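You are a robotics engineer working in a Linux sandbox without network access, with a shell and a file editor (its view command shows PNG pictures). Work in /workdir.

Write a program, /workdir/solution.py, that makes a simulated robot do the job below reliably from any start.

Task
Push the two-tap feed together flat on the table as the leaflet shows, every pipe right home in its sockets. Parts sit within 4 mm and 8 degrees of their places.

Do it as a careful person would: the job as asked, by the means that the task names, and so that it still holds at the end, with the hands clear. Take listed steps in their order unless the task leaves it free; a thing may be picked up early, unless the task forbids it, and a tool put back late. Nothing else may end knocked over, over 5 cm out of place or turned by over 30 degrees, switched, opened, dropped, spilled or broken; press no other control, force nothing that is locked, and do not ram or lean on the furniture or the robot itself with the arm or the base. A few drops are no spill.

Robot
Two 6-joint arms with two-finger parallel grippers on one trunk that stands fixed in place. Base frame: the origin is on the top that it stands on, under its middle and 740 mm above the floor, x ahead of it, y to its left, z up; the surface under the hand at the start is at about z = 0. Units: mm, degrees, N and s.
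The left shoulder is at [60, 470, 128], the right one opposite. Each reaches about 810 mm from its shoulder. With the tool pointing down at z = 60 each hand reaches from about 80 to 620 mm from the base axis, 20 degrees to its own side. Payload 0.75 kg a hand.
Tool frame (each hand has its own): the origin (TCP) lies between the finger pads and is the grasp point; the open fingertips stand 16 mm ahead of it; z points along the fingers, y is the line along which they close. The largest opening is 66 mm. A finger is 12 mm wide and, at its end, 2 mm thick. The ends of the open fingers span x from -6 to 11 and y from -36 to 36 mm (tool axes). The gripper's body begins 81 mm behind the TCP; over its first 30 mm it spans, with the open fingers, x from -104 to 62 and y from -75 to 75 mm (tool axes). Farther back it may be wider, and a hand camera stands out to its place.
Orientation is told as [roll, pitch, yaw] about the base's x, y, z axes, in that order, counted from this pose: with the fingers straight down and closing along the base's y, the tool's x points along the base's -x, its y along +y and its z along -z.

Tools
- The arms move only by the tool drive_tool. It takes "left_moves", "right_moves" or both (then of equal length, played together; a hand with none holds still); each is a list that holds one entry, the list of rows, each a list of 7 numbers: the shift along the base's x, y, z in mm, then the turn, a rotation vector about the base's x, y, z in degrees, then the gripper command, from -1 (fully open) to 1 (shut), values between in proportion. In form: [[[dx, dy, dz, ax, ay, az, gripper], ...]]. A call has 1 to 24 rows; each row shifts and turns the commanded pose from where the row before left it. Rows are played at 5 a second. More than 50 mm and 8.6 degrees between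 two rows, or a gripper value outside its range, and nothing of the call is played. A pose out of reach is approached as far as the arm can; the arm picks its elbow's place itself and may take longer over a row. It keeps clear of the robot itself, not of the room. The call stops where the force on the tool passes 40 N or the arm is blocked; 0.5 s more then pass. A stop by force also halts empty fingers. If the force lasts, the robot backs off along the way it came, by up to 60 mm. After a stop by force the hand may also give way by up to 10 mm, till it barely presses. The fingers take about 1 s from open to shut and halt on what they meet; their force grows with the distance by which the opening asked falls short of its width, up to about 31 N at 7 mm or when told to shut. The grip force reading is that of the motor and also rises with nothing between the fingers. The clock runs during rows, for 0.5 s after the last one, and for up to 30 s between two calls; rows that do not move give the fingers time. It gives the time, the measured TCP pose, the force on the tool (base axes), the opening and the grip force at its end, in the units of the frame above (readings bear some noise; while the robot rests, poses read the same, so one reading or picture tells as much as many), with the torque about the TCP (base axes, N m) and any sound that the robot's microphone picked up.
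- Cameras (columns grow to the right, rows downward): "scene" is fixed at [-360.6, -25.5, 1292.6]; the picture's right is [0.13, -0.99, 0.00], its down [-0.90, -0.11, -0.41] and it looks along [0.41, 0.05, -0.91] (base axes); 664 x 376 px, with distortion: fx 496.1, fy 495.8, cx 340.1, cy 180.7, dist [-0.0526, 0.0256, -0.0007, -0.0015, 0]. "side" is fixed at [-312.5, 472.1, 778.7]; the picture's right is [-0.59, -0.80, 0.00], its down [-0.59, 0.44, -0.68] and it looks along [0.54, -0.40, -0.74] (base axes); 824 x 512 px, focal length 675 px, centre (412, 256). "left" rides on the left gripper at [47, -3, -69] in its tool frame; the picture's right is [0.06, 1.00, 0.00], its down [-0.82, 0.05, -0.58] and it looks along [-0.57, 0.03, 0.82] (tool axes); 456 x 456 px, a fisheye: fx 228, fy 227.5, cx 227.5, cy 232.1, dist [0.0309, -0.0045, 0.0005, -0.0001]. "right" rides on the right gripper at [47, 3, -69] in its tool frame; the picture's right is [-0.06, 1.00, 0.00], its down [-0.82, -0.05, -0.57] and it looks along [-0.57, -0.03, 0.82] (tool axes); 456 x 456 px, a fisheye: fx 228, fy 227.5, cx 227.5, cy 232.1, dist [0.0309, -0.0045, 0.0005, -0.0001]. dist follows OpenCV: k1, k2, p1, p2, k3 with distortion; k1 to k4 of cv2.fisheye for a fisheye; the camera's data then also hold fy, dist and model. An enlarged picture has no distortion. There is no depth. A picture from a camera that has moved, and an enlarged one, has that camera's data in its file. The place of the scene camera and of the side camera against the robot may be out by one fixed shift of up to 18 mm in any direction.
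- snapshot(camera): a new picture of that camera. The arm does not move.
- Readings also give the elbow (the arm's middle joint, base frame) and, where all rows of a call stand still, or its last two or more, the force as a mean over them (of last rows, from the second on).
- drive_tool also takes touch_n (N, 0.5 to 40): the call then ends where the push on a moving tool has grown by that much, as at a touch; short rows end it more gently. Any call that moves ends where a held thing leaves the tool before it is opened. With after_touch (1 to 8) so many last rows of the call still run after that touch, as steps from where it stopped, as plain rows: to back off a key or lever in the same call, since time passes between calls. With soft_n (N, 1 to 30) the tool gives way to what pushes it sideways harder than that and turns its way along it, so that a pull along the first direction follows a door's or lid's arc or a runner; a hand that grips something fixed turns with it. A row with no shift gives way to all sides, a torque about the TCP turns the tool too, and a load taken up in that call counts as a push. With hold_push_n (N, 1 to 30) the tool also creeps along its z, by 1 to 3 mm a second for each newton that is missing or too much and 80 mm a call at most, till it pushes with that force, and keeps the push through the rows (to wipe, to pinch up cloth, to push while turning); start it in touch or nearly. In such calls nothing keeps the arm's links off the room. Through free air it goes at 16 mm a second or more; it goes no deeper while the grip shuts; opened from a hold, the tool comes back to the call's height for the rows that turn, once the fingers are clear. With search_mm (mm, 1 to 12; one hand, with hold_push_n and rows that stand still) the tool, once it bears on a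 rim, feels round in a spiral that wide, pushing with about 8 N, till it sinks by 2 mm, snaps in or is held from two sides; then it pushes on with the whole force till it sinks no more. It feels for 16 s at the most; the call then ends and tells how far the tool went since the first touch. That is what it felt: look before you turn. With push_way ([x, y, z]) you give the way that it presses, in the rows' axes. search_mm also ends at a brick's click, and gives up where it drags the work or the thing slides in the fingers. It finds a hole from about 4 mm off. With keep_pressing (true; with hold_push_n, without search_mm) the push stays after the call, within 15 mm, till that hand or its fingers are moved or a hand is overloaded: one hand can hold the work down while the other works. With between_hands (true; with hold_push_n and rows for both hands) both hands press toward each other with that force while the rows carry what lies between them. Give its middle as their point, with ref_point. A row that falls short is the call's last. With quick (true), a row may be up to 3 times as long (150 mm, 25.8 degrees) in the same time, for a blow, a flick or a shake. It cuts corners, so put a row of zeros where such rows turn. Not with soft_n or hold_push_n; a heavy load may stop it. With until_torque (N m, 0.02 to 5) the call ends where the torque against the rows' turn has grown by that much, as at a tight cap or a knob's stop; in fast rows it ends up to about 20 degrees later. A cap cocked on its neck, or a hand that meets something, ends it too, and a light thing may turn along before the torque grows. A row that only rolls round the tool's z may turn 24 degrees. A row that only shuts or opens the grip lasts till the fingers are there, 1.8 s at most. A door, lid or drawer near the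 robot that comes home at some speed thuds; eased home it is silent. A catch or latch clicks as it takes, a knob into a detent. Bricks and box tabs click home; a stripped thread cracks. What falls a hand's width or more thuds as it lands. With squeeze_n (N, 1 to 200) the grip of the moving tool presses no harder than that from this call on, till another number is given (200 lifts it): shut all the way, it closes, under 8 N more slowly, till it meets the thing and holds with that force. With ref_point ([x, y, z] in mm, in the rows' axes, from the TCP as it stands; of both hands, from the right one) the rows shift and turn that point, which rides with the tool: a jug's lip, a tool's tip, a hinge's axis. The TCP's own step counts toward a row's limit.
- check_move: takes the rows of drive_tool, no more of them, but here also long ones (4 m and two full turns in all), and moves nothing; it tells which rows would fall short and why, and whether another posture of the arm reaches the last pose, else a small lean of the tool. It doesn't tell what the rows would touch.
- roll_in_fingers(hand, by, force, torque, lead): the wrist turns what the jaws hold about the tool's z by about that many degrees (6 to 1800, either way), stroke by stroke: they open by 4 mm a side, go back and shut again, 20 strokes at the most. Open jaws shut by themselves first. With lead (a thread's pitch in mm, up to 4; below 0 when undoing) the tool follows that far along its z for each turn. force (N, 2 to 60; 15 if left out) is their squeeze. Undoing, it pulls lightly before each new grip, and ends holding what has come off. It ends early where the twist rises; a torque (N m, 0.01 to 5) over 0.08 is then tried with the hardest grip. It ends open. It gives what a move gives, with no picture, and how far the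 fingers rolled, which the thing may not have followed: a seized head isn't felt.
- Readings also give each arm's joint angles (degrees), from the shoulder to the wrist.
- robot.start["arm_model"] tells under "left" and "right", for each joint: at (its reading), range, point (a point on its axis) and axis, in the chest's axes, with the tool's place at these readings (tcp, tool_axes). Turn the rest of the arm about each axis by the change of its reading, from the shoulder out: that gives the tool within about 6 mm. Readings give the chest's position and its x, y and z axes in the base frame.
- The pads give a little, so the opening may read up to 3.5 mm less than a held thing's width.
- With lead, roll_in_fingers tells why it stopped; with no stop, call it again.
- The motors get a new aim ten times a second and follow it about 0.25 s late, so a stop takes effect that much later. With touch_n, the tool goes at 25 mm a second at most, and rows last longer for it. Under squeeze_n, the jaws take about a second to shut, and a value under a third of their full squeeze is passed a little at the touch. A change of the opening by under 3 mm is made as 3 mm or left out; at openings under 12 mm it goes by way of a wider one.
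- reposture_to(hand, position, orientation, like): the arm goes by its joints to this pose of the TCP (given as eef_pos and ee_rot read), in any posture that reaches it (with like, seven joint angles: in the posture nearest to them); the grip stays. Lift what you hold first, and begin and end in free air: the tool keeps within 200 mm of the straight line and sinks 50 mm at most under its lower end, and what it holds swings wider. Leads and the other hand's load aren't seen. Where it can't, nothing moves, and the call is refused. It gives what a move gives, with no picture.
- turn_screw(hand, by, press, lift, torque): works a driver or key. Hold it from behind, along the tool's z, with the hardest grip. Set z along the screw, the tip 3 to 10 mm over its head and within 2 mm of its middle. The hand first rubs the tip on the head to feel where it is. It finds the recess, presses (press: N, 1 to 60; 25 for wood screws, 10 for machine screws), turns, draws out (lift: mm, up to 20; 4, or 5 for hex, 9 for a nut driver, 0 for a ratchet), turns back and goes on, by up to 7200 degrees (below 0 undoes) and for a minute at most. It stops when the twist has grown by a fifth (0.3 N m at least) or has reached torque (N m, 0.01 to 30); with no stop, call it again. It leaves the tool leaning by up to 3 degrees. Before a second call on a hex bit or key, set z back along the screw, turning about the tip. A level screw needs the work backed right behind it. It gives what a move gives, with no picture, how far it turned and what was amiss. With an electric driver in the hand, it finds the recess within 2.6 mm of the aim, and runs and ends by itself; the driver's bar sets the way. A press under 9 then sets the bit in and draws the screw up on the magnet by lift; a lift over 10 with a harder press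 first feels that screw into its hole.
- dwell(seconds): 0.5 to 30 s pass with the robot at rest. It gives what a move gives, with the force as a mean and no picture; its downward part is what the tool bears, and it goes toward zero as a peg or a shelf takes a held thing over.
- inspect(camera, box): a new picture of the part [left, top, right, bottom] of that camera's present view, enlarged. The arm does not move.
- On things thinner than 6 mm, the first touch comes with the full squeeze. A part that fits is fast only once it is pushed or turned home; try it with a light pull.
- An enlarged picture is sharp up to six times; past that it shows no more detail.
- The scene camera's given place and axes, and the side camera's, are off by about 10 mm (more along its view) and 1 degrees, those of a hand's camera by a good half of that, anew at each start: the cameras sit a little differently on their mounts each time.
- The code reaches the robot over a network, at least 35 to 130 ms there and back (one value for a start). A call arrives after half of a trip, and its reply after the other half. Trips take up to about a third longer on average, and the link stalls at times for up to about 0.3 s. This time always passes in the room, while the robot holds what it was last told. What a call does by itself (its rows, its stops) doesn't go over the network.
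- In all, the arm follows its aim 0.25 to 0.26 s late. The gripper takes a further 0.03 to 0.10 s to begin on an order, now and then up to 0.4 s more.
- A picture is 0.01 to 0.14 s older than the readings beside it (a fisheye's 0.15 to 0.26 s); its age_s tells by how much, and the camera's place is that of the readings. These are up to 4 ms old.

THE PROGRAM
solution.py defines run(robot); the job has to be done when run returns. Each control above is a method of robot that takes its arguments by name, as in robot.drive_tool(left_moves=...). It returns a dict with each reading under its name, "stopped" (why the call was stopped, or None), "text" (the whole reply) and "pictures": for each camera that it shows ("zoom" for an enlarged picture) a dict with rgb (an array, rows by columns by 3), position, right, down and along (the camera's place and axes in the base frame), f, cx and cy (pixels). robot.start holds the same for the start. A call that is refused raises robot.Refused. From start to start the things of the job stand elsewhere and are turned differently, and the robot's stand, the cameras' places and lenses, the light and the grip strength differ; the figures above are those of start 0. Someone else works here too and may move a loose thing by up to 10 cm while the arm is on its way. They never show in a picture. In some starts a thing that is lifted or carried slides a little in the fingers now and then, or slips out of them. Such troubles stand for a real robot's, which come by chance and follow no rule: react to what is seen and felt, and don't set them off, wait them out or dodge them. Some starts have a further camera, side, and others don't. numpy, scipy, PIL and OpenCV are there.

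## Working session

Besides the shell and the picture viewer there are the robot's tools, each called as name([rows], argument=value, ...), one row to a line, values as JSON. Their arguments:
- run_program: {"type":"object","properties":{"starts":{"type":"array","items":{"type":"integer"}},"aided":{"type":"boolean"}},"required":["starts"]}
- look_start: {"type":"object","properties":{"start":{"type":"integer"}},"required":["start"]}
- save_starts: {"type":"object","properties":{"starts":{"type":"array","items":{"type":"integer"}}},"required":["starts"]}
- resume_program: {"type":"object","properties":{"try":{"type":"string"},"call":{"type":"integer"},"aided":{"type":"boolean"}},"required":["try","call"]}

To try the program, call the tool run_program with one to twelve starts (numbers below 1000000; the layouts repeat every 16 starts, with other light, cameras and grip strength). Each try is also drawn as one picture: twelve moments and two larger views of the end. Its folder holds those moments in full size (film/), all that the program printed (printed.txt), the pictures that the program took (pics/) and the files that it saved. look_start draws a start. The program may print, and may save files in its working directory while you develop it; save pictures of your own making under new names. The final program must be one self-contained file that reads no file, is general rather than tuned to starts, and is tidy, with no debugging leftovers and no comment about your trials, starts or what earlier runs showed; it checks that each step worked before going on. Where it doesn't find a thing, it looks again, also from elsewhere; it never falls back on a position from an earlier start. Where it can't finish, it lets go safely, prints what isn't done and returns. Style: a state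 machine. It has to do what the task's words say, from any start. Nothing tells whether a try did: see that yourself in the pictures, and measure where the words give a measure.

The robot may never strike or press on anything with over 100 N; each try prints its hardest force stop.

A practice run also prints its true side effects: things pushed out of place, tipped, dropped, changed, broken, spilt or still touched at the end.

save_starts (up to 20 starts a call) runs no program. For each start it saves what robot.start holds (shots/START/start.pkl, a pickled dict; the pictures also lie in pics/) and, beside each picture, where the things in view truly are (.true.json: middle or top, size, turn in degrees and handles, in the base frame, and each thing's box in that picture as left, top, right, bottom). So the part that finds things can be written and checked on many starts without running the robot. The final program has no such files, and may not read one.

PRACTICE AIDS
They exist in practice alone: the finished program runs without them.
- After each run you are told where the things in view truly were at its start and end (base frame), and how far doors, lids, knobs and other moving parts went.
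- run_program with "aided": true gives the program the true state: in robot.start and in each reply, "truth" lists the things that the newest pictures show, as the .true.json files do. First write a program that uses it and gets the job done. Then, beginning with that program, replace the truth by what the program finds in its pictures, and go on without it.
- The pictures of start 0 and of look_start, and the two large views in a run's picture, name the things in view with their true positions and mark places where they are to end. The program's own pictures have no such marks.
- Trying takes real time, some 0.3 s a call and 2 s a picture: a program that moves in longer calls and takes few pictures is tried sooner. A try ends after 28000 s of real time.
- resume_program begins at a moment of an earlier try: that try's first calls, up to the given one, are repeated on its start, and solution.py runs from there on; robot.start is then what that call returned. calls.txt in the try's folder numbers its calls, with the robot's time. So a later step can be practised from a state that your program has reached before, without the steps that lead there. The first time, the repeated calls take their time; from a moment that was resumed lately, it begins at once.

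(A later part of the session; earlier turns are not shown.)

```bash
cd /workdir; cat parts/70_planning.py parts/80_rig.py
```

```text
# ---------------------------------------------------------------- planning

HOVER, LEAD_IN, TRAVEL_ROOM = 65.0, 12.0, 15.0
FIXED_BALLS = np.vstack([MAST_BALLS, BASE_BALLS]) + [0, 0, 0, 6]
FINGERS = 2 * len(FINGER_BALLS)


class Setback(Exception):
    """Something did not go as planned; the job goes on from what is then seen."""


def above(T, distance=HOVER):
    return T @ frame(-distance * EZ)


def resting(arm):
    return arm.joints_to(frame((230, 345 * arm.side, 175), tool_axes(-60 * arm.side, 10)))


class Grip:
    """An arm's hold across a part, `back` mm behind one of its ports; facing 0 looks out of that port."""

    def __init__(self, arm, shape, port, back, facing, lean, spare=10):
        self.arm, self.port, self.opening = arm, port, 2 * (shape.radius + spare)
        self.T = shape.ports[port] @ frame(-back * EX, tool_axes(facing, lean)) @ frame((-PAD_X, 0, shape.radius - 21))


def carrying_grips(arms, shape):
    """All ways to carry a part, the most upright first."""
    ports = range(len(shape.ports))
    middle = [(0, length(shape.ports[0][:3, 3]))] if shape.is_pipe or shape is SOCKET else [(port, 15) for port in ports]
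    ends = [(port, 18 if shape.is_pipe else 9) for port in ports]
    return [Grip(arm, shape, port, back, facing, lean, spare) for places, spare in ((middle, 10), (middle + ends, 5))
            for lean in (0, 15, -15, 30) for port, back in places for facing in (0, 180) for arm in arms]


class Step:
    """One part of the leaflet: where it goes, against the tee's frame, and what is held while it goes on."""

    def __init__(self, name, shape, side=0, port=0, parent=None, parent_port=0, steady=None):
        self.name, self.shape, self.side, self.port = name, shape, side, port
        self.parent, self.parent_port, self.steady = parent, parent_port, steady
        self.part, self.place, self.depth = None, np.eye(4), 0.0
        if parent:
            self.depth = shape.depths[port] + parent.shape.depths[parent_port]
            mouth = parent.place @ parent.shape.ports[parent_port]
            self.place = mouth @ flat(-self.depth, 0, 0, 180) @ inverse(shape.ports[port])

    def backed_off(self, distance):
        return shifted(self.place, -distance * (self.place @ self.shape.ports[self.port])[:3, 0])

    def shortfall(self, part):
        """How far a part, with the pipe between it and the steadied fitting, is from being home."""
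        place = self.steady.part.T @ inverse(self.steady.place) @ self.place
        return (place - part.T)[:3, 3] @ (place @ self.shape.ports[self.port])[:3, 0]

    def holds(self, arms):
        """Pairs of a grip that pushes the part on and a grip that steadies the feed, the best first."""
        back = 2 * length(self.shape.ports[0][:3, 3]) - 20 if self.shape.is_pipe else 11 if self.shape is ELBOW else 24
        for lean, other_lean, other_back in [(25, 25, 15), (25, 32, 9), (17, 32, 9), (10, 36, 7)]:
            for arm, other in (arms, arms[::-1]):
                if self.side * arm.side >= 0:
                    port = self.steady.port if self.steady.parent else int(other.side > 0)
                    yield (Grip(arm, self.shape, self.port, back, 0, lean),
                           Grip(other, self.steady.shape, port, other_back, 180, other_lean))


def leaflet_steps():
    sides = {"left": 1, "right": -1}
    tee = Step("tee", TEE)
    runs = [Step(f"{name} long pipe", LONG_PIPE, side, 0, tee, int(side > 0), tee) for name, side in sides.items()]
    elbows = [Step(f"{name} elbow", ELBOW, run.side, int(run.side > 0), run, 1, tee) for name, run in zip(sides, runs)]
    drops = [Step(f"{name} short pipe", SHORT_PIPE, elbow.side, 0, elbow, 1 - elbow.port, elbow)
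             for name, elbow in zip(sides, elbows)]
    sockets = [Step(f"{name} socket", SOCKET, drop.side, 0, drop, 1, drop.parent) for name, drop in zip(sides, drops)]
    return [tee, *runs, *elbows, *drops, *sockets, Step("branch pipe", SHORT_PIPE, 0, 0, tee, 2, tee)]


class Planner:
    """Finds grips, places and routes that keep clear of the robot, the leaflet and the parts."""

    def __init__(self, world):
        self.map, self.arms, self.random = world, world.arms, np.random.default_rng(0)
        self.table = None

    def other(self, arm):
        return self.arms[arm is self.arms[0]]

    def obstacles(self, arm, but=(), at_rest=False):
        other = self.other(arm)
        return np.vstack([FIXED_BALLS, other.balls(resting(other) if at_rest else None) + [0, 0, 0, 3]]
                         + [part.balls for part in self.map.known if part not in but and part.arm is not arm])

    def room(self, arm, joints, opening, obstacles, load=NO_BALLS, floor=-np.inf):
        """The distance to spare round an arm and its load."""
        stretch = 2 * (np.minimum(joints - JOINT_RANGE[:, 0], JOINT_RANGE[:, 1] - joints).min() + 1)
        if stretch < -8:
            return stretch
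        balls = np.vstack([arm.balls(joints, opening), placed(arm.tool_at(joints), load)])
        heights = balls[:, 2] - balls[:, 3]
        return min(stretch, gaps(balls, obstacles).min(), heights.min() - floor,
                   heights[FINGERS:FINGERS + len(PALM_BALLS)].min() - 34,
                   self.map.leaflet.gap(balls) - 12 if self.map.leaflet else np.inf)

    def can_take(self, grip, T, obstacles, spare=2.0):
        return all(self.room(grip.arm, grip.arm.joints_to(above(T @ grip.T, height)), grip.opening, obstacles) > spare
                   for height in (0, HOVER, 15, 35))

    def route(self, arm, goal):
        """Joint angles that lead through free air to the joint angles `goal`."""
        obstacles, start = self.obstacles(arm), arm.joints
        load = placed(arm.held.local, arm.held.shape.balls) if arm.held else NO_BALLS
        opening = max(arm.opening, (1 - arm.grip) * FULL_OPENING / 2)
        ends = [(q, self.room(arm, q, opening, obstacles, load, 32)) for q in (start, goal)]

        def travel(a, b):
            return length((a - b) * [8, 8, 6, 3, 3, 2])

        def free(q):
            needed = min([TRAVEL_ROOM] + [room - 2 + 0.08 * travel(q, end) for end, room in ends])
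            return self.room(arm, q, opening, obstacles, load, 32) > needed

        for attempt in range(600 if ends[1][1] > -8 else 0):
            spread, path = 15 + 0.25 * attempt, [goal]
            if attempt:
                offset = spread * (self.random.normal(size=3) * [1, 1, 0.4] + 0.8 * EZ)
                shares = np.sort(self.random.uniform(-0.3, 1.3, 2)).clip(0, 1)
                path = [arm.joints_to(shifted(arm.tool_at(start + share * (goal - start)), offset))
                        for share in shares] + path
            if all(map(free, path)) and all(free(q) for a, b in zip([start] + path, path)
                                            for q in np.linspace(a, b, int(travel(a, b) / 20) + 2)[1:-1]):
                return path
        raise Setback(f"no free way for the {arm.name} arm")

    def hands_for(self, step, origin):
        """The room to spare and the two grips with which a step is best done."""
        options = []
        for grip, steady in step.holds(self.arms):
            holding = origin @ step.steady.place @ steady.T
            poses = [origin @ step.backed_off(distance) @ grip.T for distance in (-4, step.depth + LEAD_IN)]
            rooms = []
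            for T in (holding, above(holding)):
                joints = steady.arm.joints_to(T)
                others = np.vstack([FIXED_BALLS, steady.arm.balls(joints, steady.opening)])
                rooms += [self.room(steady.arm, joints, steady.opening, FIXED_BALLS)]
                rooms += [self.room(grip.arm, grip.arm.joints_to(pose), grip.opening, others)
                          for pose in poses + [above(pose) for pose in poses]]
            options.append((min(rooms), grip, steady))
            if min(rooms) > 4:
                break
        return max(options, key=lambda option: option[0])

    def choose_origin(self, steps):
        """The place for the tee, on the table between the arms, that leaves the hands most room."""
        standing = np.concatenate([part.balls[:, 0] for part in self.map.known] + [[0, self.map.leaflet.T[0, 3]]])
        self.table = standing.min(), standing.max()

        def merit(origin):
            rooms = [min(self.hands_for(step, origin)[0], 8) for step in steps[1:]]
            return (sum(rooms) + 5 * min(rooms) - 0.05 * abs(origin[0, 3] - 150)
                    + min(0, self.on_table(origin[:2, 3])))

        return max((flat(x, 0, FITTING_RADIUS, -90) for x in range(110, 241, 10)), key=merit)

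    def on_table(self, point):
        """How far a point lies within the strip on which things were seen to stand."""
        return min(point[0] - self.table[0], self.table[1] - point[0])

    def zone(self, step, origin):
        """Balls that cover what a step's part and the fingers pass through."""
        if step.parent is None:
            return placed(origin, step.shape.balls)
        _, grip, steady = self.hands_for(step, origin)
        places = [origin @ step.backed_off(distance) for distance in (0, step.depth + LEAD_IN)]
        hands = [(grip, T) for T in places] + [(steady, origin @ step.steady.place)]
        return np.vstack([placed(T, step.shape.balls) for T in places]
                         + [arm_balls(T @ hold.T, T[:3, 3], hold.opening)[:FINGERS] for hold, T in hands])

    def fitting_grips(self, step, origin):
        """The grips with which a part can be brought to its place."""
        if step.parent is None:
            return [grip for grip in carrying_grips(self.arms, TEE)[:36] if self.can_take(grip, origin, FIXED_BALLS)]
        grip = self.hands_for(step, origin)[1]
        turned = copy.copy(grip)
        turned.T, turned.port = flat(0, 0, 0, 180) @ grip.T, 1
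        return [grip, turned] if step.shape.is_pipe else [grip]

    def first_fit(self, grips, part, T):
        """The first of the grips that can take the part if it lies at T."""
        obstacles = {arm: self.obstacles(arm, [part], at_rest=True) for arm in self.arms}
        return next((grip for grip in grips if self.can_take(grip, T, obstacles[grip.arm])), None)

    def transfer(self, part, zone, near, next_grips=None):
        """A grip, of the nearer arm if it can be, and a place to which it can carry a part; or None."""
        for arm in sorted(self.arms, key=lambda arm: -arm.side * part.T[1, 3]):
            obstacles = self.obstacles(arm, [part], at_rest=True)
            usable = (grip for grip in carrying_grips([arm], part.shape) if self.can_take(grip, part.T, obstacles))
            plan = self.find_place(part, list(itertools.islice(usable, 4)), zone, near, next_grips)
            if plan:
                return plan
        return None

    def find_place(self, part, grips, zone, near, next_grips=None):
        """One of the grips and a free place outside `zone`, from where one of `next_grips` can take the part."""
        obstacles = {arm: self.obstacles(arm, [part], at_rest=True) for arm in self.arms}
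        taken = np.vstack([zone + [0, 0, 0, 28], FIXED_BALLS + [0, 0, 0, 25]]
                          + [other.balls + [0, 0, 0, 26] for other in self.map.known if other is not part])
        spots = [spot for spot in itertools.product(range(-100, 400, 20), range(-380, 381, 20))
                 if grips and self.on_table(spot) > 12 and gaps(np.array([[*spot, 16, 13]]), taken).min() > 0]
        for spot in sorted(spots, key=lambda spot: length(near[:2] - spot)):
            for turn in sorted(range(-180, 180, 30), key=abs):
                T = flat(*spot, part.shape.radius, heading(part.T[:3, 0]) + turn)
                balls = placed(T, part.shape.balls)
                if (gaps(balls, taken).min() < 0 or self.map.leaflet.gap(balls) < 45
                        or min(map(self.on_table, balls)) < -5):
                    continue
                if next_grips is None or any(self.can_take(grip, T, obstacles[grip.arm], 8) for grip in next_grips):
                    for grip in grips:
                        if self.can_take(grip, T, obstacles[grip.arm], 5):
                            return grip, T
        return None

    def view_of(self, arm, point, height):
        """Joint angles, near the present ones, at which the camera looks down on a point; or None."""
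        obstacles = self.obstacles(arm, at_rest=True)
        views = [arm.joints_to(frame(np.r_[point[:2], height] - back * toward(facing), tool_axes(facing, lean)))
                 for facing in range(0, 360, 30) for back, lean in ((30, 25), (-70, 10))]
        views.sort(key=lambda joints: np.abs(joints - arm.joints).sum())
        return next((joints for joints in views if self.room(arm, joints, FULL_OPENING, obstacles) > 12), None)


# ---------------------------------------------------------------- moving, looking, taking and letting go

class Rig:
    """Moves the arms and looks through their cameras, keeping the map up to date."""

    def __init__(self, robot):
        self.robot = robot
        self.arms = [Arm(name, index, robot.start) for index, name in enumerate(("left", "right"))]
        self.map = Map(self.arms)
        self.planner = Planner(self.map)

    def play(self, rows):
        """Plays each given arm's rows, all together."""
        count = max(map(len, rows.values()))
        rows = {arm: own + [arm.still()] * (count - len(own)) for arm, own in rows.items()}
        for first in range(0, count, 24):
            try:
                reply = self.robot.drive_tool(**{arm.name + "_moves": [own[first:first + 24]]
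                                                 for arm, own in rows.items()})
                trouble = reply["stopped"]
            except self.robot.Refused as refusal:
                reply, trouble = self.robot.dwell(seconds=0.5), refusal
            for arm in self.arms:
                arm.read(reply)
                if arm.held and arm.opening < 2 * arm.held.shape.radius - 8:
                    trouble = f"the {arm.held.shape.name} has left the {arm.name} hand"
                    self.map.lose(arm.held)
            if trouble:
                for arm in rows:
                    arm.command = arm.joints
                raise Setback(f"a move was cut short: {trouble}")

    def follow(self, arm, path, pace):
        self.play({arm: arm.rows(path, pace)})
        arm.note_sag()

    def travel(self, arm, joints):
        if np.abs(joints - arm.joints).max() > 1:
            self.follow(arm, self.planner.route(arm, joints), 35)

    def rest(self, arm):
        if np.abs(resting(arm) - arm.joints).max() > 4:
            self.travel(arm, resting(arm))

    def reach(self, arm, T, tolerance=1.5, tries=3, pace=18):
        """Goes straight to T, in several tries if need be; returns by how much it is still missed."""
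        for _ in range(tries):
            self.follow(arm, [arm.joints_to(T)], pace)
            miss = difference(T, arm.tool)
            miss = max(length(miss[:3]), length(miss[3:]))
            if miss < tolerance or miss > 15:
                break
        return miss

    def relax(self, *arms):
        """Takes the strain out of arms that have been pushing."""
        self.play({arm: arm.rows_to(arm.joints - arm.sag) for arm in arms})

    def shoot(self, arm):
        shot = self.robot.snapshot(camera=arm.name)["pictures"][arm.name]
        arm.read_picture(shot)
        return shot

    def look(self, *arms, search=SEARCH):
        pictures = [Picture(self.shoot(arm), arm) for arm in arms]
        self.map.observe(pictures, search=search)
        return pictures

    def look_at(self, arm, point, height):
        """Looks down on a point of the table, if the arm can get there."""
        joints = self.planner.view_of(arm, point, height)
        if joints is not None:
            self.rest(self.planner.other(arm))
            self.travel(arm, joints)
            self.look(arm)

    def take(self, grip, part):
        """Makes sure from above that a part is still there, and shuts the fingers on it."""
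        arm, name, planned = grip.arm, part.shape.name, part.T
        arm.open_to(grip.opening)
        for height in (HOVER, HOVER - 15):
            self.travel(arm, arm.joints_to(above(part.T @ grip.T, height)))
            self.look(arm)
            if part.local is None or length(difference(part.T, planned)) > 20:
                raise Setback(f"the {name} is not where it was")
            if part.seen > 25 and part.agreement > 0.5:
                break
        else:
            raise Setback(f"the {name} is not clearly seen")
        if part.loose and not self.planner.can_take(grip, part.T, self.planner.obstacles(arm, [part]), -3):
            raise Setback(f"there is no room for the fingers round the {name}")
        self.reach(arm, above(part.T @ grip.T, 32), 4.0, 2)
        if self.reach(arm, part.T @ grip.T) > 4:
            raise Setback(f"the fingers did not get down to the {name}")
        arm.open_to(0)
        self.play({arm: [arm.still()]})
        if abs(arm.opening + 1.2 - 2 * part.shape.radius) > 2.8:
            raise Setback(f"the fingers missed the {name}")
        self.map.attach(part, arm)

    def rise(self, *arms):
        self.play({arm: arm.rows([arm.joints_to(above(arm.tool))], 18) for arm in arms})
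        for arm in arms:
            arm.note_sag()

    def open_fingers(self, arm):
        part, arm.held = arm.held, None
        arm.open_to(np.clip(arm.opening + 16, 46, FULL_OPENING))
        if part:
            self.map.lay(part, part.T, 3.0)
        self.play({arm: [arm.still()]})

    def let_go(self, *arms):
        for arm in arms:
            self.open_fingers(arm)
        self.rise(*arms)

    def carry_to(self, arm, T):
        """Takes what an arm holds through the air, and looks whether it has slid in the fingers."""
        self.travel(arm, arm.joints_to(T))
        self.map.blur(arm.held, [3, 0, 2, 0, 3, 0])
        self.look(arm)

    def put(self, grip, T):
        """Lays what an arm holds on the table at T."""
        arm, part, pose = grip.arm, grip.arm.held, T @ grip.T
        self.carry_to(arm, above(pose))
        balls = placed(pose @ part.local, part.shape.balls)
        lowest = (balls[:, 2] - balls[:, 3]).min()
        pose = shifted(pose, np.r_[(T - pose @ part.local)[:2, 3], max(-0.5 - lowest, -3)])
        if gaps(placed(T, part.shape.balls), self.planner.obstacles(arm)).min() < 5:
            raise Setback(f"the place for the {part.shape.name} is not free")
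        self.reach(arm, above(pose, 15), tries=1)
        self.reach(arm, pose, 2.5, 2)
        self.let_go(arm)
        self.look(arm)
```

```bash
cd /workdir; cat parts/90_job.py
```

```text
# ---------------------------------------------------------------- the job, as a state machine

VIEWS = np.array([(230, 200, 215, 180, 20), (200, 260, 190, 100, 25), (230, 200, 190, 0, 25),
                  (230, 130, 180, -50, 25), (200, 130, 170, -130, 25), (170, 230, 170, -150, 25)], float)
DITHER = [(0, 0), (0, 0), (1.3, 0), (-1.3, 0), (0, 1.3), (0, -1.3)]
MOST_OFFSET, MOST_SHORTFALL = 2.8, 1.8
MOST_STATES, MOST_SETBACKS, MOST_NUDGES = 400, 30, 10


class Job:
    """Each state is a method that returns the next state. After a Setback the next state is `recover`."""

    def __init__(self, robot):
        self.rig = Rig(robot)
        self.map, self.planner, self.arms = self.rig.map, self.rig.planner, self.rig.arms
        self.steps = leaflet_steps()
        self.origin = self.step = self.part = self.joint = self.grip = self.steady = self.goal = None
        self.setbacks = self.tries = self.nudges = 0
        self.checked = False

    def run(self, state):
        for _ in range(MOST_STATES):
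            try:
                state = state()
            except Setback as setback:
                print("Setback:", setback)
                self.setbacks += 1
                state = self.recover
            if state is None or self.setbacks > MOST_SETBACKS:
                break
        self.finish()

    @property
    def waiting(self):
        return [step for step in self.steps if step.part is None]

    def decide(self):
        """Chooses what to do next from what the map shows."""
        if not all(arm.calibrated for arm in self.arms):
            return self.calibrate
        if self.map.leaflet is None:
            return self.survey
        if self.map.lost:
            return self.search
        self.locate_feed()
        if not self.waiting:
            return self.inspect
        self.step = step = self.waiting[0]
        grips = self.planner.fitting_grips(step, self.origin)
        options = [(self.planner.first_fit(grips, part, part.T), part)
                   for part in self.map.known if part.loose and part.shape is step.shape]
        self.grip, self.part = min(options, key=lambda option: (option[0] is None, -step.side * option[1].T[1, 3]))
        self.goal = self.origin
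        if self.in_the_way(20):
            return self.clear
        if self.grip is None:
            return self.relay
        return self.fetch if step.parent else self.carry

    def locate_feed(self):
        """The feed's frame is chosen freely at first; from the first joint on it is the tee's own."""
        tee = self.map.parts[0]
        if self.origin is None:
            self.origin = self.planner.choose_origin(self.steps)
        if self.map.joints:
            self.origin = flat(*tee.T[:2, 3], FITTING_RADIUS, heading(tee.T[:3, 0]))
        else:
            miss = difference(tee.T, self.origin)
            self.steps[0].part = tee if length(miss[:2]) < 7 and abs(miss[5]) < 4 else None

    def in_the_way(self, margin):
        zone, used = self.planner.zone(self.step, self.origin), (self.part, self.steps[0].part)
        return [part for part in self.map.known
                if part.loose and part not in used and gaps(part.balls, zone).min() < margin]

    def kept_free(self, steps):
        return np.vstack([NO_BALLS] + [self.planner.zone(step, self.origin) for step in steps])

    # ------------------------------------------------------------ finding things

    def view(self, arm, view):
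        x, y, z, facing, lean = view + self.planner.random.normal(0, 6, 5) * bool(self.setbacks)
        self.rig.travel(arm, arm.joints_to(frame((x, y * arm.side, z), tool_axes(facing * arm.side, lean))))

    def calibrate(self):
        """Finds where each camera sits on its hand."""
        shots = {arm: [] for arm in self.arms}
        for view in VIEWS:
            for arm in sorted(self.arms, key=lambda arm: -arm.side * arm.tool[1, 3]):
                self.view(arm, view)
                shots[arm].append(self.rig.shoot(arm))
        for arm in self.arms:
            mount = find_mount(arm, shots[arm])
            if mount is None:
                raise Setback(f"the {arm.name} fingertips were not found in the pictures")
            arm.mount, arm.calibrated = mount, True
        return self.decide

    def survey(self):
        """Finds the leaflet and the parts."""
        pictures = []
        for view in VIEWS[::-1]:
            for arm in self.arms:
                self.view(arm, view)
                pictures += self.rig.look(arm)
        self.map.leaflet = Leaflet.find(pictures)
        if self.map.leaflet is None:
            raise Setback("the leaflet was not found")
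        return self.decide

    def search(self):
        """Looks for a missing part round where it was last seen, and then farther and farther away."""
        part = self.map.lost[0]
        centre, spread = ((150, 0, 0), 150) if part.last_place is None else (part.last_place, 0)
        for attempt in range(14):
            point = centre + (spread + 20 * attempt) * self.planner.random.normal(size=3)
            self.rig.look_at(self.arms[int(point[1] < 0)], np.clip(point, -420, 420), 130)
            if part.local is not None:
                return self.decide
        raise Setback(f"a {part.shape.name} was not found")

    # ------------------------------------------------------------ moving loose parts

    def clear(self):
        """Plans to move a part out of the way, if it can be to where it is easy to take later."""
        for part in self.in_the_way(20):
            uses = [step for step in self.waiting if step.shape is part.shape and step.side * part.T[1, 3] >= 0]
            wishes = [(self.waiting, self.planner.fitting_grips(step, self.origin)) for step in uses[:1]]
            for steps, next_grips in wishes + [(self.waiting, None), ([self.step], None)]:
                plan = self.planner.transfer(part, self.kept_free(steps), part.T[:3, 3], next_grips)
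                if plan:
                    self.part, (self.grip, self.goal) = part, plan
                    return self.carry
        raise Setback(f"there is no room for the {self.step.name}")

    def relay(self):
        """Plans to move the next part to where it can be taken with the grip that fits it."""
        step = self.step
        near = (self.origin @ step.backed_off(60) if step.parent else self.origin)[:3, 3]
        plan = (self.planner.transfer(self.part, NO_BALLS, near, self.planner.fitting_grips(step, self.origin))
                or self.planner.transfer(self.part, placed(self.part.T, step.shape.balls), near))
        if not plan:
            raise Setback(f"the {step.name} cannot be taken where it lies")
        self.grip, self.goal = plan
        return self.carry

    def carry(self):
        """Moves a loose part to another place."""
        self.rig.rest(self.planner.other(self.grip.arm))
        self.rig.take(self.grip, self.part)
        self.rig.rise(self.grip.arm)
        self.rig.put(self.grip, self.goal)
        return self.decide

    # ------------------------------------------------------------ making a joint

    def aim(self, depth, dither=(0, 0)):
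        """The pushing hand's pose with the part in line with the joint and `depth` mm into it."""
        port = self.joint.frames()[1]
        axis = -port[:3, 0]
        across = unit(np.cross(EZ, axis))
        own = frame(port[:3, 3], np.column_stack([axis, across, np.cross(axis, across)])) @ frame((depth, *dither))
        return own @ inverse(self.part.local @ self.part.shape.ports[self.joint.port])

    def look_at_joint(self):
        self.rig.look(self.grip.arm, self.steady.arm)
        return self.joint.state()

    def fetch(self):
        """Picks up the next part with the grip that will push it on, and brings it above its joint."""
        arm, step, part = self.grip.arm, self.step, self.part
        self.rig.rest(self.planner.other(arm))
        self.rig.take(self.grip, part)
        if self.grip.port != step.port:
            part.local = part.local @ flat(0, 0, 0, 180)
        self.rig.rise(arm)
        self.joint, self.tries = Joint(part, step.port, step.parent.part, step.parent_port), 0
        self.rig.carry_to(arm, above(self.origin @ step.backed_off(DEPTH + LEAD_IN) @ inverse(part.local)))
        return self.hold

    def hold(self):
        """Steadies the feed with the other hand, and raises a drooping pipe that is to take a fitting."""
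        part = self.step.steady.part
        if part.local is None or length(difference(part.T, self.origin @ self.step.steady.place)) > 20:
            raise Setback(f"the {part.shape.name} is not where it was")
        self.steady = self.planner.hands_for(self.step, self.origin)[2]
        self.rig.take(self.steady, part)
        for _ in range(3):
            self.look_at_joint()
            missing = self.part.shape.radius + 2 - self.joint.frames()[1][2, 3]
            if missing < 1:
                break
            self.rig.reach(self.steady.arm, shifted(self.steady.arm.tool, min(missing + 0.5, 5) * EZ), 1.2)
        if self.in_the_way(2):
            raise Setback(f"something lies in the way of the {self.step.name}")
        self.rig.reach(self.grip.arm, self.aim(-LEAD_IN), 3.0, 2)
        return self.line_up

    def line_up(self):
        """Brings the part in line with the joint, just short of it."""
        self.look_at_joint()
        for _ in range(3):
            self.rig.reach(self.grip.arm, self.aim(-4), 1.4, 2, 5)
            _, offset, turn = self.look_at_joint()
            if length(offset) < 2 and length(turn) < 2:
                break
        return self.enter

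    def enter(self):
        """Feeds the part in by a few millimetres; backs off if it has met the rim."""
        arm = self.grip.arm
        for depth in (-1, 1.5, 4, 7):
            self.rig.reach(arm, self.aim(depth, DITHER[self.tries]), tries=1, pace=2)
        if self.look_at_joint()[0] > 3:
            return self.push
        self.tries += 1
        if self.tries == len(DITHER):
            raise Setback(f"the {self.step.name} does not go on")
        self.rig.reach(arm, self.aim(-6), 2.0, 2, 5)
        return self.line_up

    def push(self):
        """Pushes the part home, and farther each time that the pictures show it short."""
        arm, step = self.grip.arm, self.step
        self.rig.reach(arm, self.aim(DEPTH - 7), tries=1, pace=5)
        for beyond in (2.5, 4, 7, 11):
            depth = self.joint.state()[0] + step.shortfall(self.part) + beyond
            self.rig.play({arm: arm.rows([arm.joints_to(self.aim(depth))], 3)})
            self.rig.relax(arm, self.steady.arm)
            self.look_at_joint()
            if step.shortfall(self.part) < 1.2:
                break
        if step.shortfall(self.part) > 6:
            raise Setback(f"the {step.name} does not go home")
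        step.part, self.part.fitted, self.joint.parent.fitted = self.part, True, True
        self.map.joints.append(self.joint)
        return self.release

    def release(self):
        self.rig.let_go(self.grip.arm, self.steady.arm)
        self.rig.look(*self.arms)
        return self.decide

    # ------------------------------------------------------------ checking the finished feed

    def faults(self):
        """The fittings and free pipe ends that are not home or not in their places."""
        ends = [step for step in self.steps[1:] if step.part and (not step.shape.is_pipe or step.side == 0)]
        return [step for step in ends if step.shortfall(step.part) > MOST_SHORTFALL
                or length((step.part.T - self.origin @ step.place)[:3, 3]) > MOST_OFFSET]

    def place_of(self, step):
        """Where a fitted part belongs: the tee on the line between the elbows, all else by the tee."""
        if step.parent:
            return self.origin @ step.place
        left, right = (other.part.T[:3, 3] for other in self.steps if other.shape is ELBOW)
        along = unit(right - left)
        return flat(*(left + along * ((self.origin[:3, 3] - left) @ along))[:2], FITTING_RADIUS, heading(along))

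    def misfit(self, step, place):
        """How far a part is from a place, its turn counted by what it does to the parts beyond."""
        miss = difference(place, step.part.T)
        return length(miss[:2]) + {TEE: 137, ELBOW: 50}.get(step.shape, 20) * np.radians(abs(miss[5]))

    def inspect(self):
        """Measures the whole feed, and chooses a part to nudge if anything is amiss."""
        for arm in self.arms:
            for x, y in ((30, 40), (130, -50)):
                self.rig.look_at(arm, apply(self.origin, (-x * arm.side, y, 0)), 95)
        self.locate_feed()
        faults, self.checked = self.faults(), True
        if not faults or self.nudges == MOST_NUDGES:
            return None
        chain = [faults[0]]
        while chain[0].steady and chain[-1].side:
            chain.insert(0, chain[0].steady)
        self.step = next((step for step in chain if self.misfit(step, self.place_of(step)) > 2), faults[0])
        return self.nudge

    def nudge(self):
        """Takes hold of a fitted part and moves it to its place."""
        self.nudges, self.checked = self.nudges + 1, False
        step, place = self.step, self.place_of(self.step)
        self.part, self.grip = step.part, self.planner.fitting_grips(step, self.origin)[0]
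        arm = self.grip.arm
        self.rig.rest(self.planner.other(arm))
        self.rig.take(self.grip, self.part)
        for _ in range(4):
            self.rig.look(arm)
            place = self.place_of(step) if step.parent is None else self.map.parts[0].T @ step.place
            if self.misfit(step, place) < 1.0:
                break
            miss = difference(place, self.part.T) * [1, 1, 0, 0, 0, 1]
            self.rig.reach(arm, stepped(self.part.T, miss) @ inverse(self.part.local), 1.0, 2, 3)
        self.rig.let_go(arm)
        return self.decide

    # ------------------------------------------------------------ setbacks and the end

    def recover(self):
        """Draws a part back out of an unfinished joint, frees both hands and lifts them."""
        carrier = self.grip.arm if self.grip and self.grip.arm.held and not self.part.fitted else None
        if carrier and self.joint and self.joint.part is self.part and self.joint.parent.local is not None:
            depth, offset, _ = self.joint.state()
            if depth > -5 and length(offset) < 10:
                self.rig.reach(carrier, self.aim(-LEAD_IN), 3.0, 2, 5)
        self.joint = None
        for arm in self.arms:
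            if arm is not carrier and arm.grip > -1:
                self.rig.open_fingers(arm)
            if arm.tool[2, 3] < 55:
                self.rig.rise(arm)
        return self.lay_down if carrier else self.decide

    def lay_down(self):
        """Puts the part that is still in the hand on a free place."""
        plan = (self.planner.find_place(self.part, [self.grip], self.kept_free(self.waiting), self.part.T[:3, 3])
                or self.planner.find_place(self.part, [self.grip], NO_BALLS, self.part.T[:3, 3]))
        if not plan:
            raise Setback(f"there is no place for the {self.part.shape.name}")
        self.rig.rest(self.planner.other(self.grip.arm))
        self.rig.put(*plan)
        return self.decide

    def finish(self):
        """Leaves the hands empty and clear, and tells what is not done."""
        for _ in range(3):
            try:
                if self.recover() == self.lay_down:
                    self.lay_down()
                for arm in self.arms:
                    self.rig.rest(arm)
                break
            except Setback as setback:
                print("Setback:", setback)
        undone = [f"the {step.name} is not fitted" for step in self.waiting]
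        if self.checked:
            undone += [f"the {step.name} is not right in its place" for step in self.faults()]
        elif not undone:
            undone = ["the feed has not been measured"]
        print("Not done: " + "; ".join(undone) if undone else "The feed is together.")


def run(robot):
    job = Job(robot)
    job.run(job.decide)
```

```bash
cd /workdir; cat src/harness.py src/judge.py src/replay.py src/ed.py src/show.sh tmp/mock.py
```

```text
"""development wrapper round the program: logs, checkpoints, overlays, resume"""
import sys,os,glob,pickle,copyreg,time,importlib,traceback,gzip
import numpy as np,cv2
sys.path[:0]=['/workdir/src','/workdir/tmp']
import rec,dv
def program(text=None):
    import types
    m=types.ModuleType('feed'); sys.modules['feed']=m
    src=text or ''.join(open(f).read() for f in sorted(glob.glob('/workdir/parts/*.py')))
    open('/workdir/tmp/feed_cat.py','w').write(src)
    exec(compile(src,'/workdir/tmp/feed_cat.py','exec'),m.__dict__)
    copyreg.pickle(m.Shape,lambda s:(shape_named,(s.name,)))
    return m
def shape_named(n): return [s for s in sys.modules['feed'].KIT if s.name==n][0]
def dump(job):
    r=job.rig.robot; job.rig.robot=None
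    try: return pickle.dumps(job)
    finally: job.rig.robot=r
def joint_text(j):
    d,o,t=j.state(); return 'depth %.1f off %s turn %s'%(d,o,t)
def feed_text(F,job):
    tee=job.steps[0].part
    if tee is None or tee.local is None: return ''
    o=F.flat(*tee.T[:2,3],16,F.heading(tee.T[:3,0])); out='tee %s %.1f '%(o[:2,3],F.heading(o[:3,0]))
    for s in job.steps[1:]:
        if s.part is not None and s.part.local is not None and (not s.shape.is_pipe or not any(c.parent is s and c.part for c in job.steps)):
            d=F.difference(F.inverse(o)@s.part.T,s.place); out+=' %s %.1f(%.1f,%.1f,%.1f)'%(''.join(w[0] for w in s.name.split()),s.shortfall(s.part),d[0],d[1],d[5])
    return out
def instrument(F,R,verbose=1,stop=None,save=True):
    """prints states and looks; keeps checkpoints"""
    R.points=[]; R.looks=0; R.job=None; t0=time.time()
    def wrap(name):
        f=getattr(F.Job,name)
        def g(self):
            R.job=self; R.points.append((len(R.log),name,dump(self)))
            print('[%d] %s %s %s %s  (%.0fs)'%(len(R.log),name.upper(),self.step.name if self.step else '',self.part.shape.name if self.part else '',self.grip.arm.name if self.grip else '',time.time()-t0),feed_text(F,self) if name in('decide','finish','nudge') else '')
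            if stop and stop(self,name): return None
            return f(self)
        g.__name__=name; setattr(F.Job,name,g)
    for n in STATES:
        if hasattr(F.Job,n): wrap(n)
    look=F.Rig.look
    def look2(self,*arms,**kw):
        pics=look(self,*arms,**kw); job=R.job; M=self.map
        if save:
            os.makedirs('ov',exist_ok=True)
            for k,p in enumerate(pics): cv2.imwrite('ov/%04d_%s.jpg'%(len(R.log)-len(pics)+k,p.arm.name),dv.overlay(M,p,2,gamma=.8))
        if verbose>0:
            s='   look %d %s'%(len(R.log),'+'.join(a.name[0] for a in arms))
            if job.part is not None and job.part.local is not None:
                s+=' seen %d/%.2f'%(job.part.seen,job.part.agreement)
                if job.joint and job.joint.part is job.part and job.part.arm: s+=' '+joint_text(job.joint)+' z %.1f'%job.joint.frames()[1][2,3]+' par %d/%.2f'%(job.joint.parent.seen,job.joint.parent.agreement)
                elif R.truth: s+=' err %s'%dv.part_error(job.part,R.truth)
            print(s,'known',len(M.known))
        return pics
    F.Rig.look=look2
    if verbose>1:
        follow=F.Rig.follow
        def follow2(self,arm,path,pace):
            follow(self,arm,path,pace); r=R.log[-1][2]
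            print('     move %d %s n=%d miss %s F %s'%(len(R.log),arm.name[0],len(path),F.difference(arm.tool,arm.tool_at(path[-1])),np.array(r[arm.name+'_contact_force'])))
        F.Rig.follow=follow2
STATES='calibrate survey decide search clear relay carry fetch hold line_up enter push release finish recover inspect nudge lay_down'.split()
def run(robot,verbose=1,stop=None,resume=None,patch=None,text=None):
    F=program(text); R=rec.Recorder(robot); out=sys.stdout; sys.stdout=open('log.txt','w'); t0=time.time()
    if patch: patch(F,R)
    instrument(F,R,verbose,stop)
    try:
        if resume:
            path,call=resume; _,name,blob=[p for p in pickle.load(gzip.open(path+'/points.pkl')) if p[0]==call][-1]
            job=pickle.loads(blob); job.rig.robot=R; R.log+=[('pad',{},{'pictures':{}})]*call; job.run(getattr(job,name))
        else: F.run(R)
    except Exception: print(traceback.format_exc())
    finally:
        R.save(); pickle.dump(R.points,gzip.open('points.pkl','wb',1))
        job=R.job; M=job.map
        line='END %ds calls %d setbacks %d nudges %d known %d %s'%(time.time()-t0,len(R.log),job.setbacks,job.nudges,len(M.known),feed_text(F,job)); print(line)
        if R.truth:
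            import judge; things=[]
            for cam in [c for c in('scene','side','left','right') if c in robot.start['pictures'] or c=='scene']:
                things+=[t for t in robot.snapshot(camera=cam)['truth'] if not any(t['centre']==u['centre'] for u in things)]
            print(judge.judge(things))
        sys.stdout.close(); sys.stdout=out
        L=[l for l in open('log.txt').read().split('\n') if l and l[0] not in '[ ']
        print('\n'.join(l[:260] for l in (L if len(L)<9 else L[:4]+['...']+L[-4:])))
"""measures a finished feed from true centres"""
import numpy as np,itertools
IDEAL={'feed tee':[(0,15.5)],'long pipe':[(-68,0),(68,0)],'feed elbow':[(-120.5,-15.5),(120.5,-15.5)],'short pipe':[(-136,-53),(136,-53),(0,53)],'brass-ended socket':[(-136,-88.5),(136,-88.5)]}
def judge(things):
    g={n:[t for t in things if t['name']==n] for n in IDEAL}
    if any(len(g[n])!=len(IDEAL[n]) for n in g): return 'incomplete truth '+str({n:len(v) for n,v in g.items()})
    tee=g['feed tee'][0]; a=np.radians(tee['yaw']); R=np.array([[np.cos(a),-np.sin(a)],[np.sin(a),np.cos(a)]])
    P,Q,N=[],[],[]
    for n in IDEAL:
        loc=[(np.array(t['centre'][:2])-tee['centre'][:2])@R+(0,15.5) for t in g[n]]
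        best=min(itertools.permutations(loc),key=lambda p:np.abs(np.array(p)-IDEAL[n]).sum())
        P+=best; Q+=IDEAL[n]; N+=[n.split()[-1][:2] if 'pipe' not in n else n[0]+'p']*len(best)
    P,Q=np.array(P),np.array(Q,float); e=P-Q
    p,q=P-P.mean(0),Q-Q.mean(0); th=np.arctan2((q[:,0]*p[:,1]-q[:,1]*p[:,0]).sum(),(p*q).sum())
    f=p-q@np.array([[np.cos(th),np.sin(th)],[-np.sin(th),np.cos(th)]])
    z=max(t['centre'][2] for v in g.values() for t in v),min(t['centre'][2] for v in g.values() for t in v)
    return 'TRUE tee-frame max %.1f best-fit max %.1f z %s | '%(np.hypot(*e.T).max(),np.hypot(*f.T).max(),z)+' '.join('%s(%.1f,%.1f)'%(n,*x) for n,x in zip(N[1:],e[1:]))
"""feeds a recorded try's readings and pictures to the present Map, from a checkpoint on"""
import sys,pickle,gzip,time,os; sys.path.insert(0,'/workdir/src')
import harness,rec,dv; import numpy as np,cv2
def replay(run,first,last,verbose=1,hook=None,F=None,save=()):
    F=F or harness.program(); path=f'/workdir/runs/{run}'
    start,log=pickle.load(open(path+'/rec.pkl','rb')); points=pickle.load(gzip.open(path+'/points.pkl'))
    k0,_,blob=[p for p in points if p[0]<=first][-1]; job=pickle.loads(blob); M=job.map; arms=M.arms
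    if not hasattr(M,'stir'): M.stir=0.
    for p in M.known: p.last_place=p.T[:3,3]
    slides=[]; fs=F.Map.find_slides
    def fs2(self,pics):
        before={p:p.T for p in self.known}; r=fs(self,pics)
        slides.extend('%s slid %.0f'%(p.shape.name,F.length((p.T-T)[:3,3])) for p,T in before.items() if F.length((p.T-T)[:3,3])>1); return r
    F.Map.find_slides=fs2
    pics=[]; stats=[]
    for k in range(k0,min(last,len(log))):
        name,kw,r=log[k]
        if name=='snapshot':
            a=arms[kw['camera']=='right']; s=dict(r['pictures'][a.name]); s['rgb']=cv2.imdecode(s['rgb'],1); a.read_picture(s); pics.append((F.Picture(s,a),r.get('truth') or []))
            if k+1<len(log) and log[k+1][0]=='snapshot' and len(pics)<2 and log[k+1][1]!=kw and not any(p[0]==k+1 for p in points): continue
            t=time.time(); M.observe([p for p,_ in pics],F.SEARCH); t=time.time()-t; truth=sum([x for _,x in pics],[])
            seen=[p for p in M.known if p.seen>12]; e=np.array([dv.part_error(p,truth) for p in seen]).reshape(-1,3); ok=np.isfinite(e[:,0])&(F.length(e)<40)
            e=e[ok]; seen=[p for p,o in zip(seen,ok) if o]; e=e-np.median(e,0) if len(e) else e
            agree=sum(p.seen for p in seen)/max(1,sum(p.seen/p.agreement for p in seen)); worst=F.length(e).max() if len(e) else 0
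            stats.append((k+1,agree,worst,t))
            if verbose>1 or verbose and (slides or worst>2.5 or agree<.55): print(k+1,'agree %.2f worst %.1f'%(agree,worst),seen and seen[F.length(e).argmax()].shape.name,*slides,'lost %d'%len(M.lost) if M.lost else '')
            if hook: hook(k+1,M,[p for p,_ in pics],truth)
            if k+1 in save:
                for p,_ in pics: cv2.imwrite(f'/workdir/tmp/r{k+1}_{p.arm.name}.png',dv.overlay(M,p,2,gamma=.8)); cv2.imwrite(f'/workdir/tmp/l{k+1}_{p.arm.name}.png',dv.overlay(M,p,2,True,gamma=.8))
            pics=[]; slides.clear()
        elif name=='drive_tool':
            for a in arms:
                a.read(r); rows=kw.get(a.name+'_moves')
                if not rows: continue
                g=rows[0][-1][6]
                if g==1 and a.grip<1 and 21<a.opening<34:
                    M.attach(min((p for p in M.known if p.shape.is_pipe==(a.opening<27.5) and not p.arm),key=lambda p:F.length(p.balls[:,:3]-a.tool[:3,3]).min()),a)
                elif a.held and (g<1 or a.opening<18):
                    p=a.held; T=p.T; a.held=None; M.lay(p,T,3.0)
                elif a.held and len(rows[0])>12 and not a.held.fitted: M.blur(a.held,[3,0,2,0,3,0])
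                a.grip=g
        for kk,_,blob in points:
            if kk==k+1:
                O=pickle.loads(blob).map
                for p,o in zip(M.parts,O.parts):
                    p.fitted=o.fitted
                    if p.shape.is_pipe and p.local is not None and o.local is not None and p.T[:3,0]@o.T[:3,0]<0: p.local=p.local@F.flat(0,0,0,180)
                M.joints=[F.Joint(M.parts[O.parts.index(j.part)],j.port,M.parts[O.parts.index(j.parent)],j.parent_port) for j in O.joints]
                if M.leaflet is None: M.leaflet=O.leaflet
    F.Map.find_slides=fs
    s=np.array(stats); print(run,len(s),'looks; agree',np.percentile(s[:,1],[0,10,50]).round(2).tolist(),'worst',np.percentile(s[:,2],[50,90,100]).round(1).tolist(),'time %.1f'%s[:,3].mean())
    return M
if __name__=='__main__': replay(sys.argv[1],int(sys.argv[2]),int(sys.argv[3]),int(sys.argv[4]) if len(sys.argv)>4 else 1,save=list(map(int,sys.argv[5:])))
def sub(p,*pairs):
    p='/workdir/parts/'+[f for f in __import__('os').listdir('/workdir/parts') if f.startswith(str(p))][0]
    s=open(p).read()
    for a,b in pairs:
        assert s.count(a)==1,(p,s.count(a),a); s=s.replace(a,b)
    open(p,'w').write(s)
def between(p,a,b,new):
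    p='/workdir/parts/'+[f for f in __import__('os').listdir('/workdir/parts') if f.startswith(str(p))][0]
    s=open(p).read(); i=s.index(a); j=s.index(b,i+1) if b else len(s)
    open(p,'w').write(s[:i]+new+s[j:])
#!/bin/bash
# show.sh run from to [m]: log lines between two call numbers (m: with moves)
python - "$@" <<'P'
import sys,re
run,a,b=sys.argv[1],int(sys.argv[2]),int(sys.argv[3]); m=len(sys.argv)>4; k=0
for l in open(f'/workdir/runs/{run}/log.txt'):
    g=re.match(r'\[(\d+)\]|\s+(?:look|move) (\d+)',l)
    if g: k=int(g.group(1) or g.group(2))
    if a<=k<=b and (m or 'move' not in l[:10]): print(re.sub(r'\s+',' ',l).replace('[ ','[').replace(' known 10','').strip()[:200])
P
"""runs the job's logic without robot or vision"""
import sys,io,contextlib; sys.path.insert(0,'tmp')
import plan; from plan import *
F=plan.F=load.load('99')
class Rob:
    class Refused(Exception): pass
def run(n,verbose=False,jitter=0,seed=0):
    M,T=setup(n); rng=np.random.default_rng(seed)
    if jitter:
        for p in M.known:
            for _ in range(20):
                old=p.local; p.local=F.stepped(old,np.r_[rng.normal(0,jitter,2),0,0,0,rng.normal(0,jitter)])
                if F.gaps(p.balls,np.vstack([F.FIXED_BALLS]+[o.balls for o in M.known if o is not p])).min()>18 and M.leaflet.gap(p.balls)>30: break
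                p.local=old
    r=Rob(); r.start=pickle.load(open(f'shots/{n}/start.pkl','rb')); job=F.Job(r)
    rig=job.rig; job.map=rig.map=M; job.arms=rig.arms=M.arms; job.planner=rig.planner=F.Planner(M)
    log=[]; worst=[0]
    for a in M.arms:
        a.calibrated=True; a.joints=F.resting(a)
        def rows(path,pace,a=a): return [('to',path[-1])]
        a.rows=rows
    def play(rows):
        for a,rr in rows.items():
            if rr[0][0]=='to':
                q=rr[0][1]; old=a.joints; a.joints=q; worst[0]=max(worst[0],q[1])
                if a.held and job.joint and job.joint.part is a.held and not a.held.fitted and F.length(job.joint.state()[1])<3 and job.joint.state()[0]>28: a.joints=a.joints_to(job.aim(28))
            a.opening=(1-a.grip)*33
            if a.grip==1:
                p=min(M.known,key=lambda p:F.length(p.balls[:,:3]-a.tool[:3,3]).min()-2*p.shape.radius); a.opening=2*p.shape.radius-1.2
    def look(*arms,**k):
        for p in M.known: p.seen,p.agreement=99,1
        if job.joint and job.joint.parent.shape.is_pipe: job.joint.parent.local[2,3]=18
    rig.play=play; rig.look=look; rig.relax=lambda *a:None
    for name in 'clear relay carry fetch nudge recover lay_down inspect'.split():
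        def w(f=getattr(job,name),name=name):
            log.append(name[:3]+(job.grip.arm.name[0].upper() if name in('carry','fetch') else ''))
            if verbose: print(name,job.step.name,job.part.shape.name,job.part.T[:2,3],job.goal[:2,3])
            if name=='inspect':
                for s in job.steps: s.part.local[2,3]=16
            return f()
        setattr(job,name,w)
    t=time.time(); out=io.StringIO()
    with contextlib.redirect_stdout(sys.stdout if verbose else out): job.run(job.decide)
    print(n,'X0 %.0f'%job.origin[0,3],'carries',sum(l.startswith('car') for l in log),'j2max %.0f'%worst[0],'%.0fs'%(time.time()-t),[x[:60] for x in sorted(set(out.getvalue().split('\n')))[1:]],flush=True)
if __name__=='__main__':
    for n in map(int,sys.argv[3:]): run(n,sys.argv[1]=='v',float(sys.argv[2]))
```

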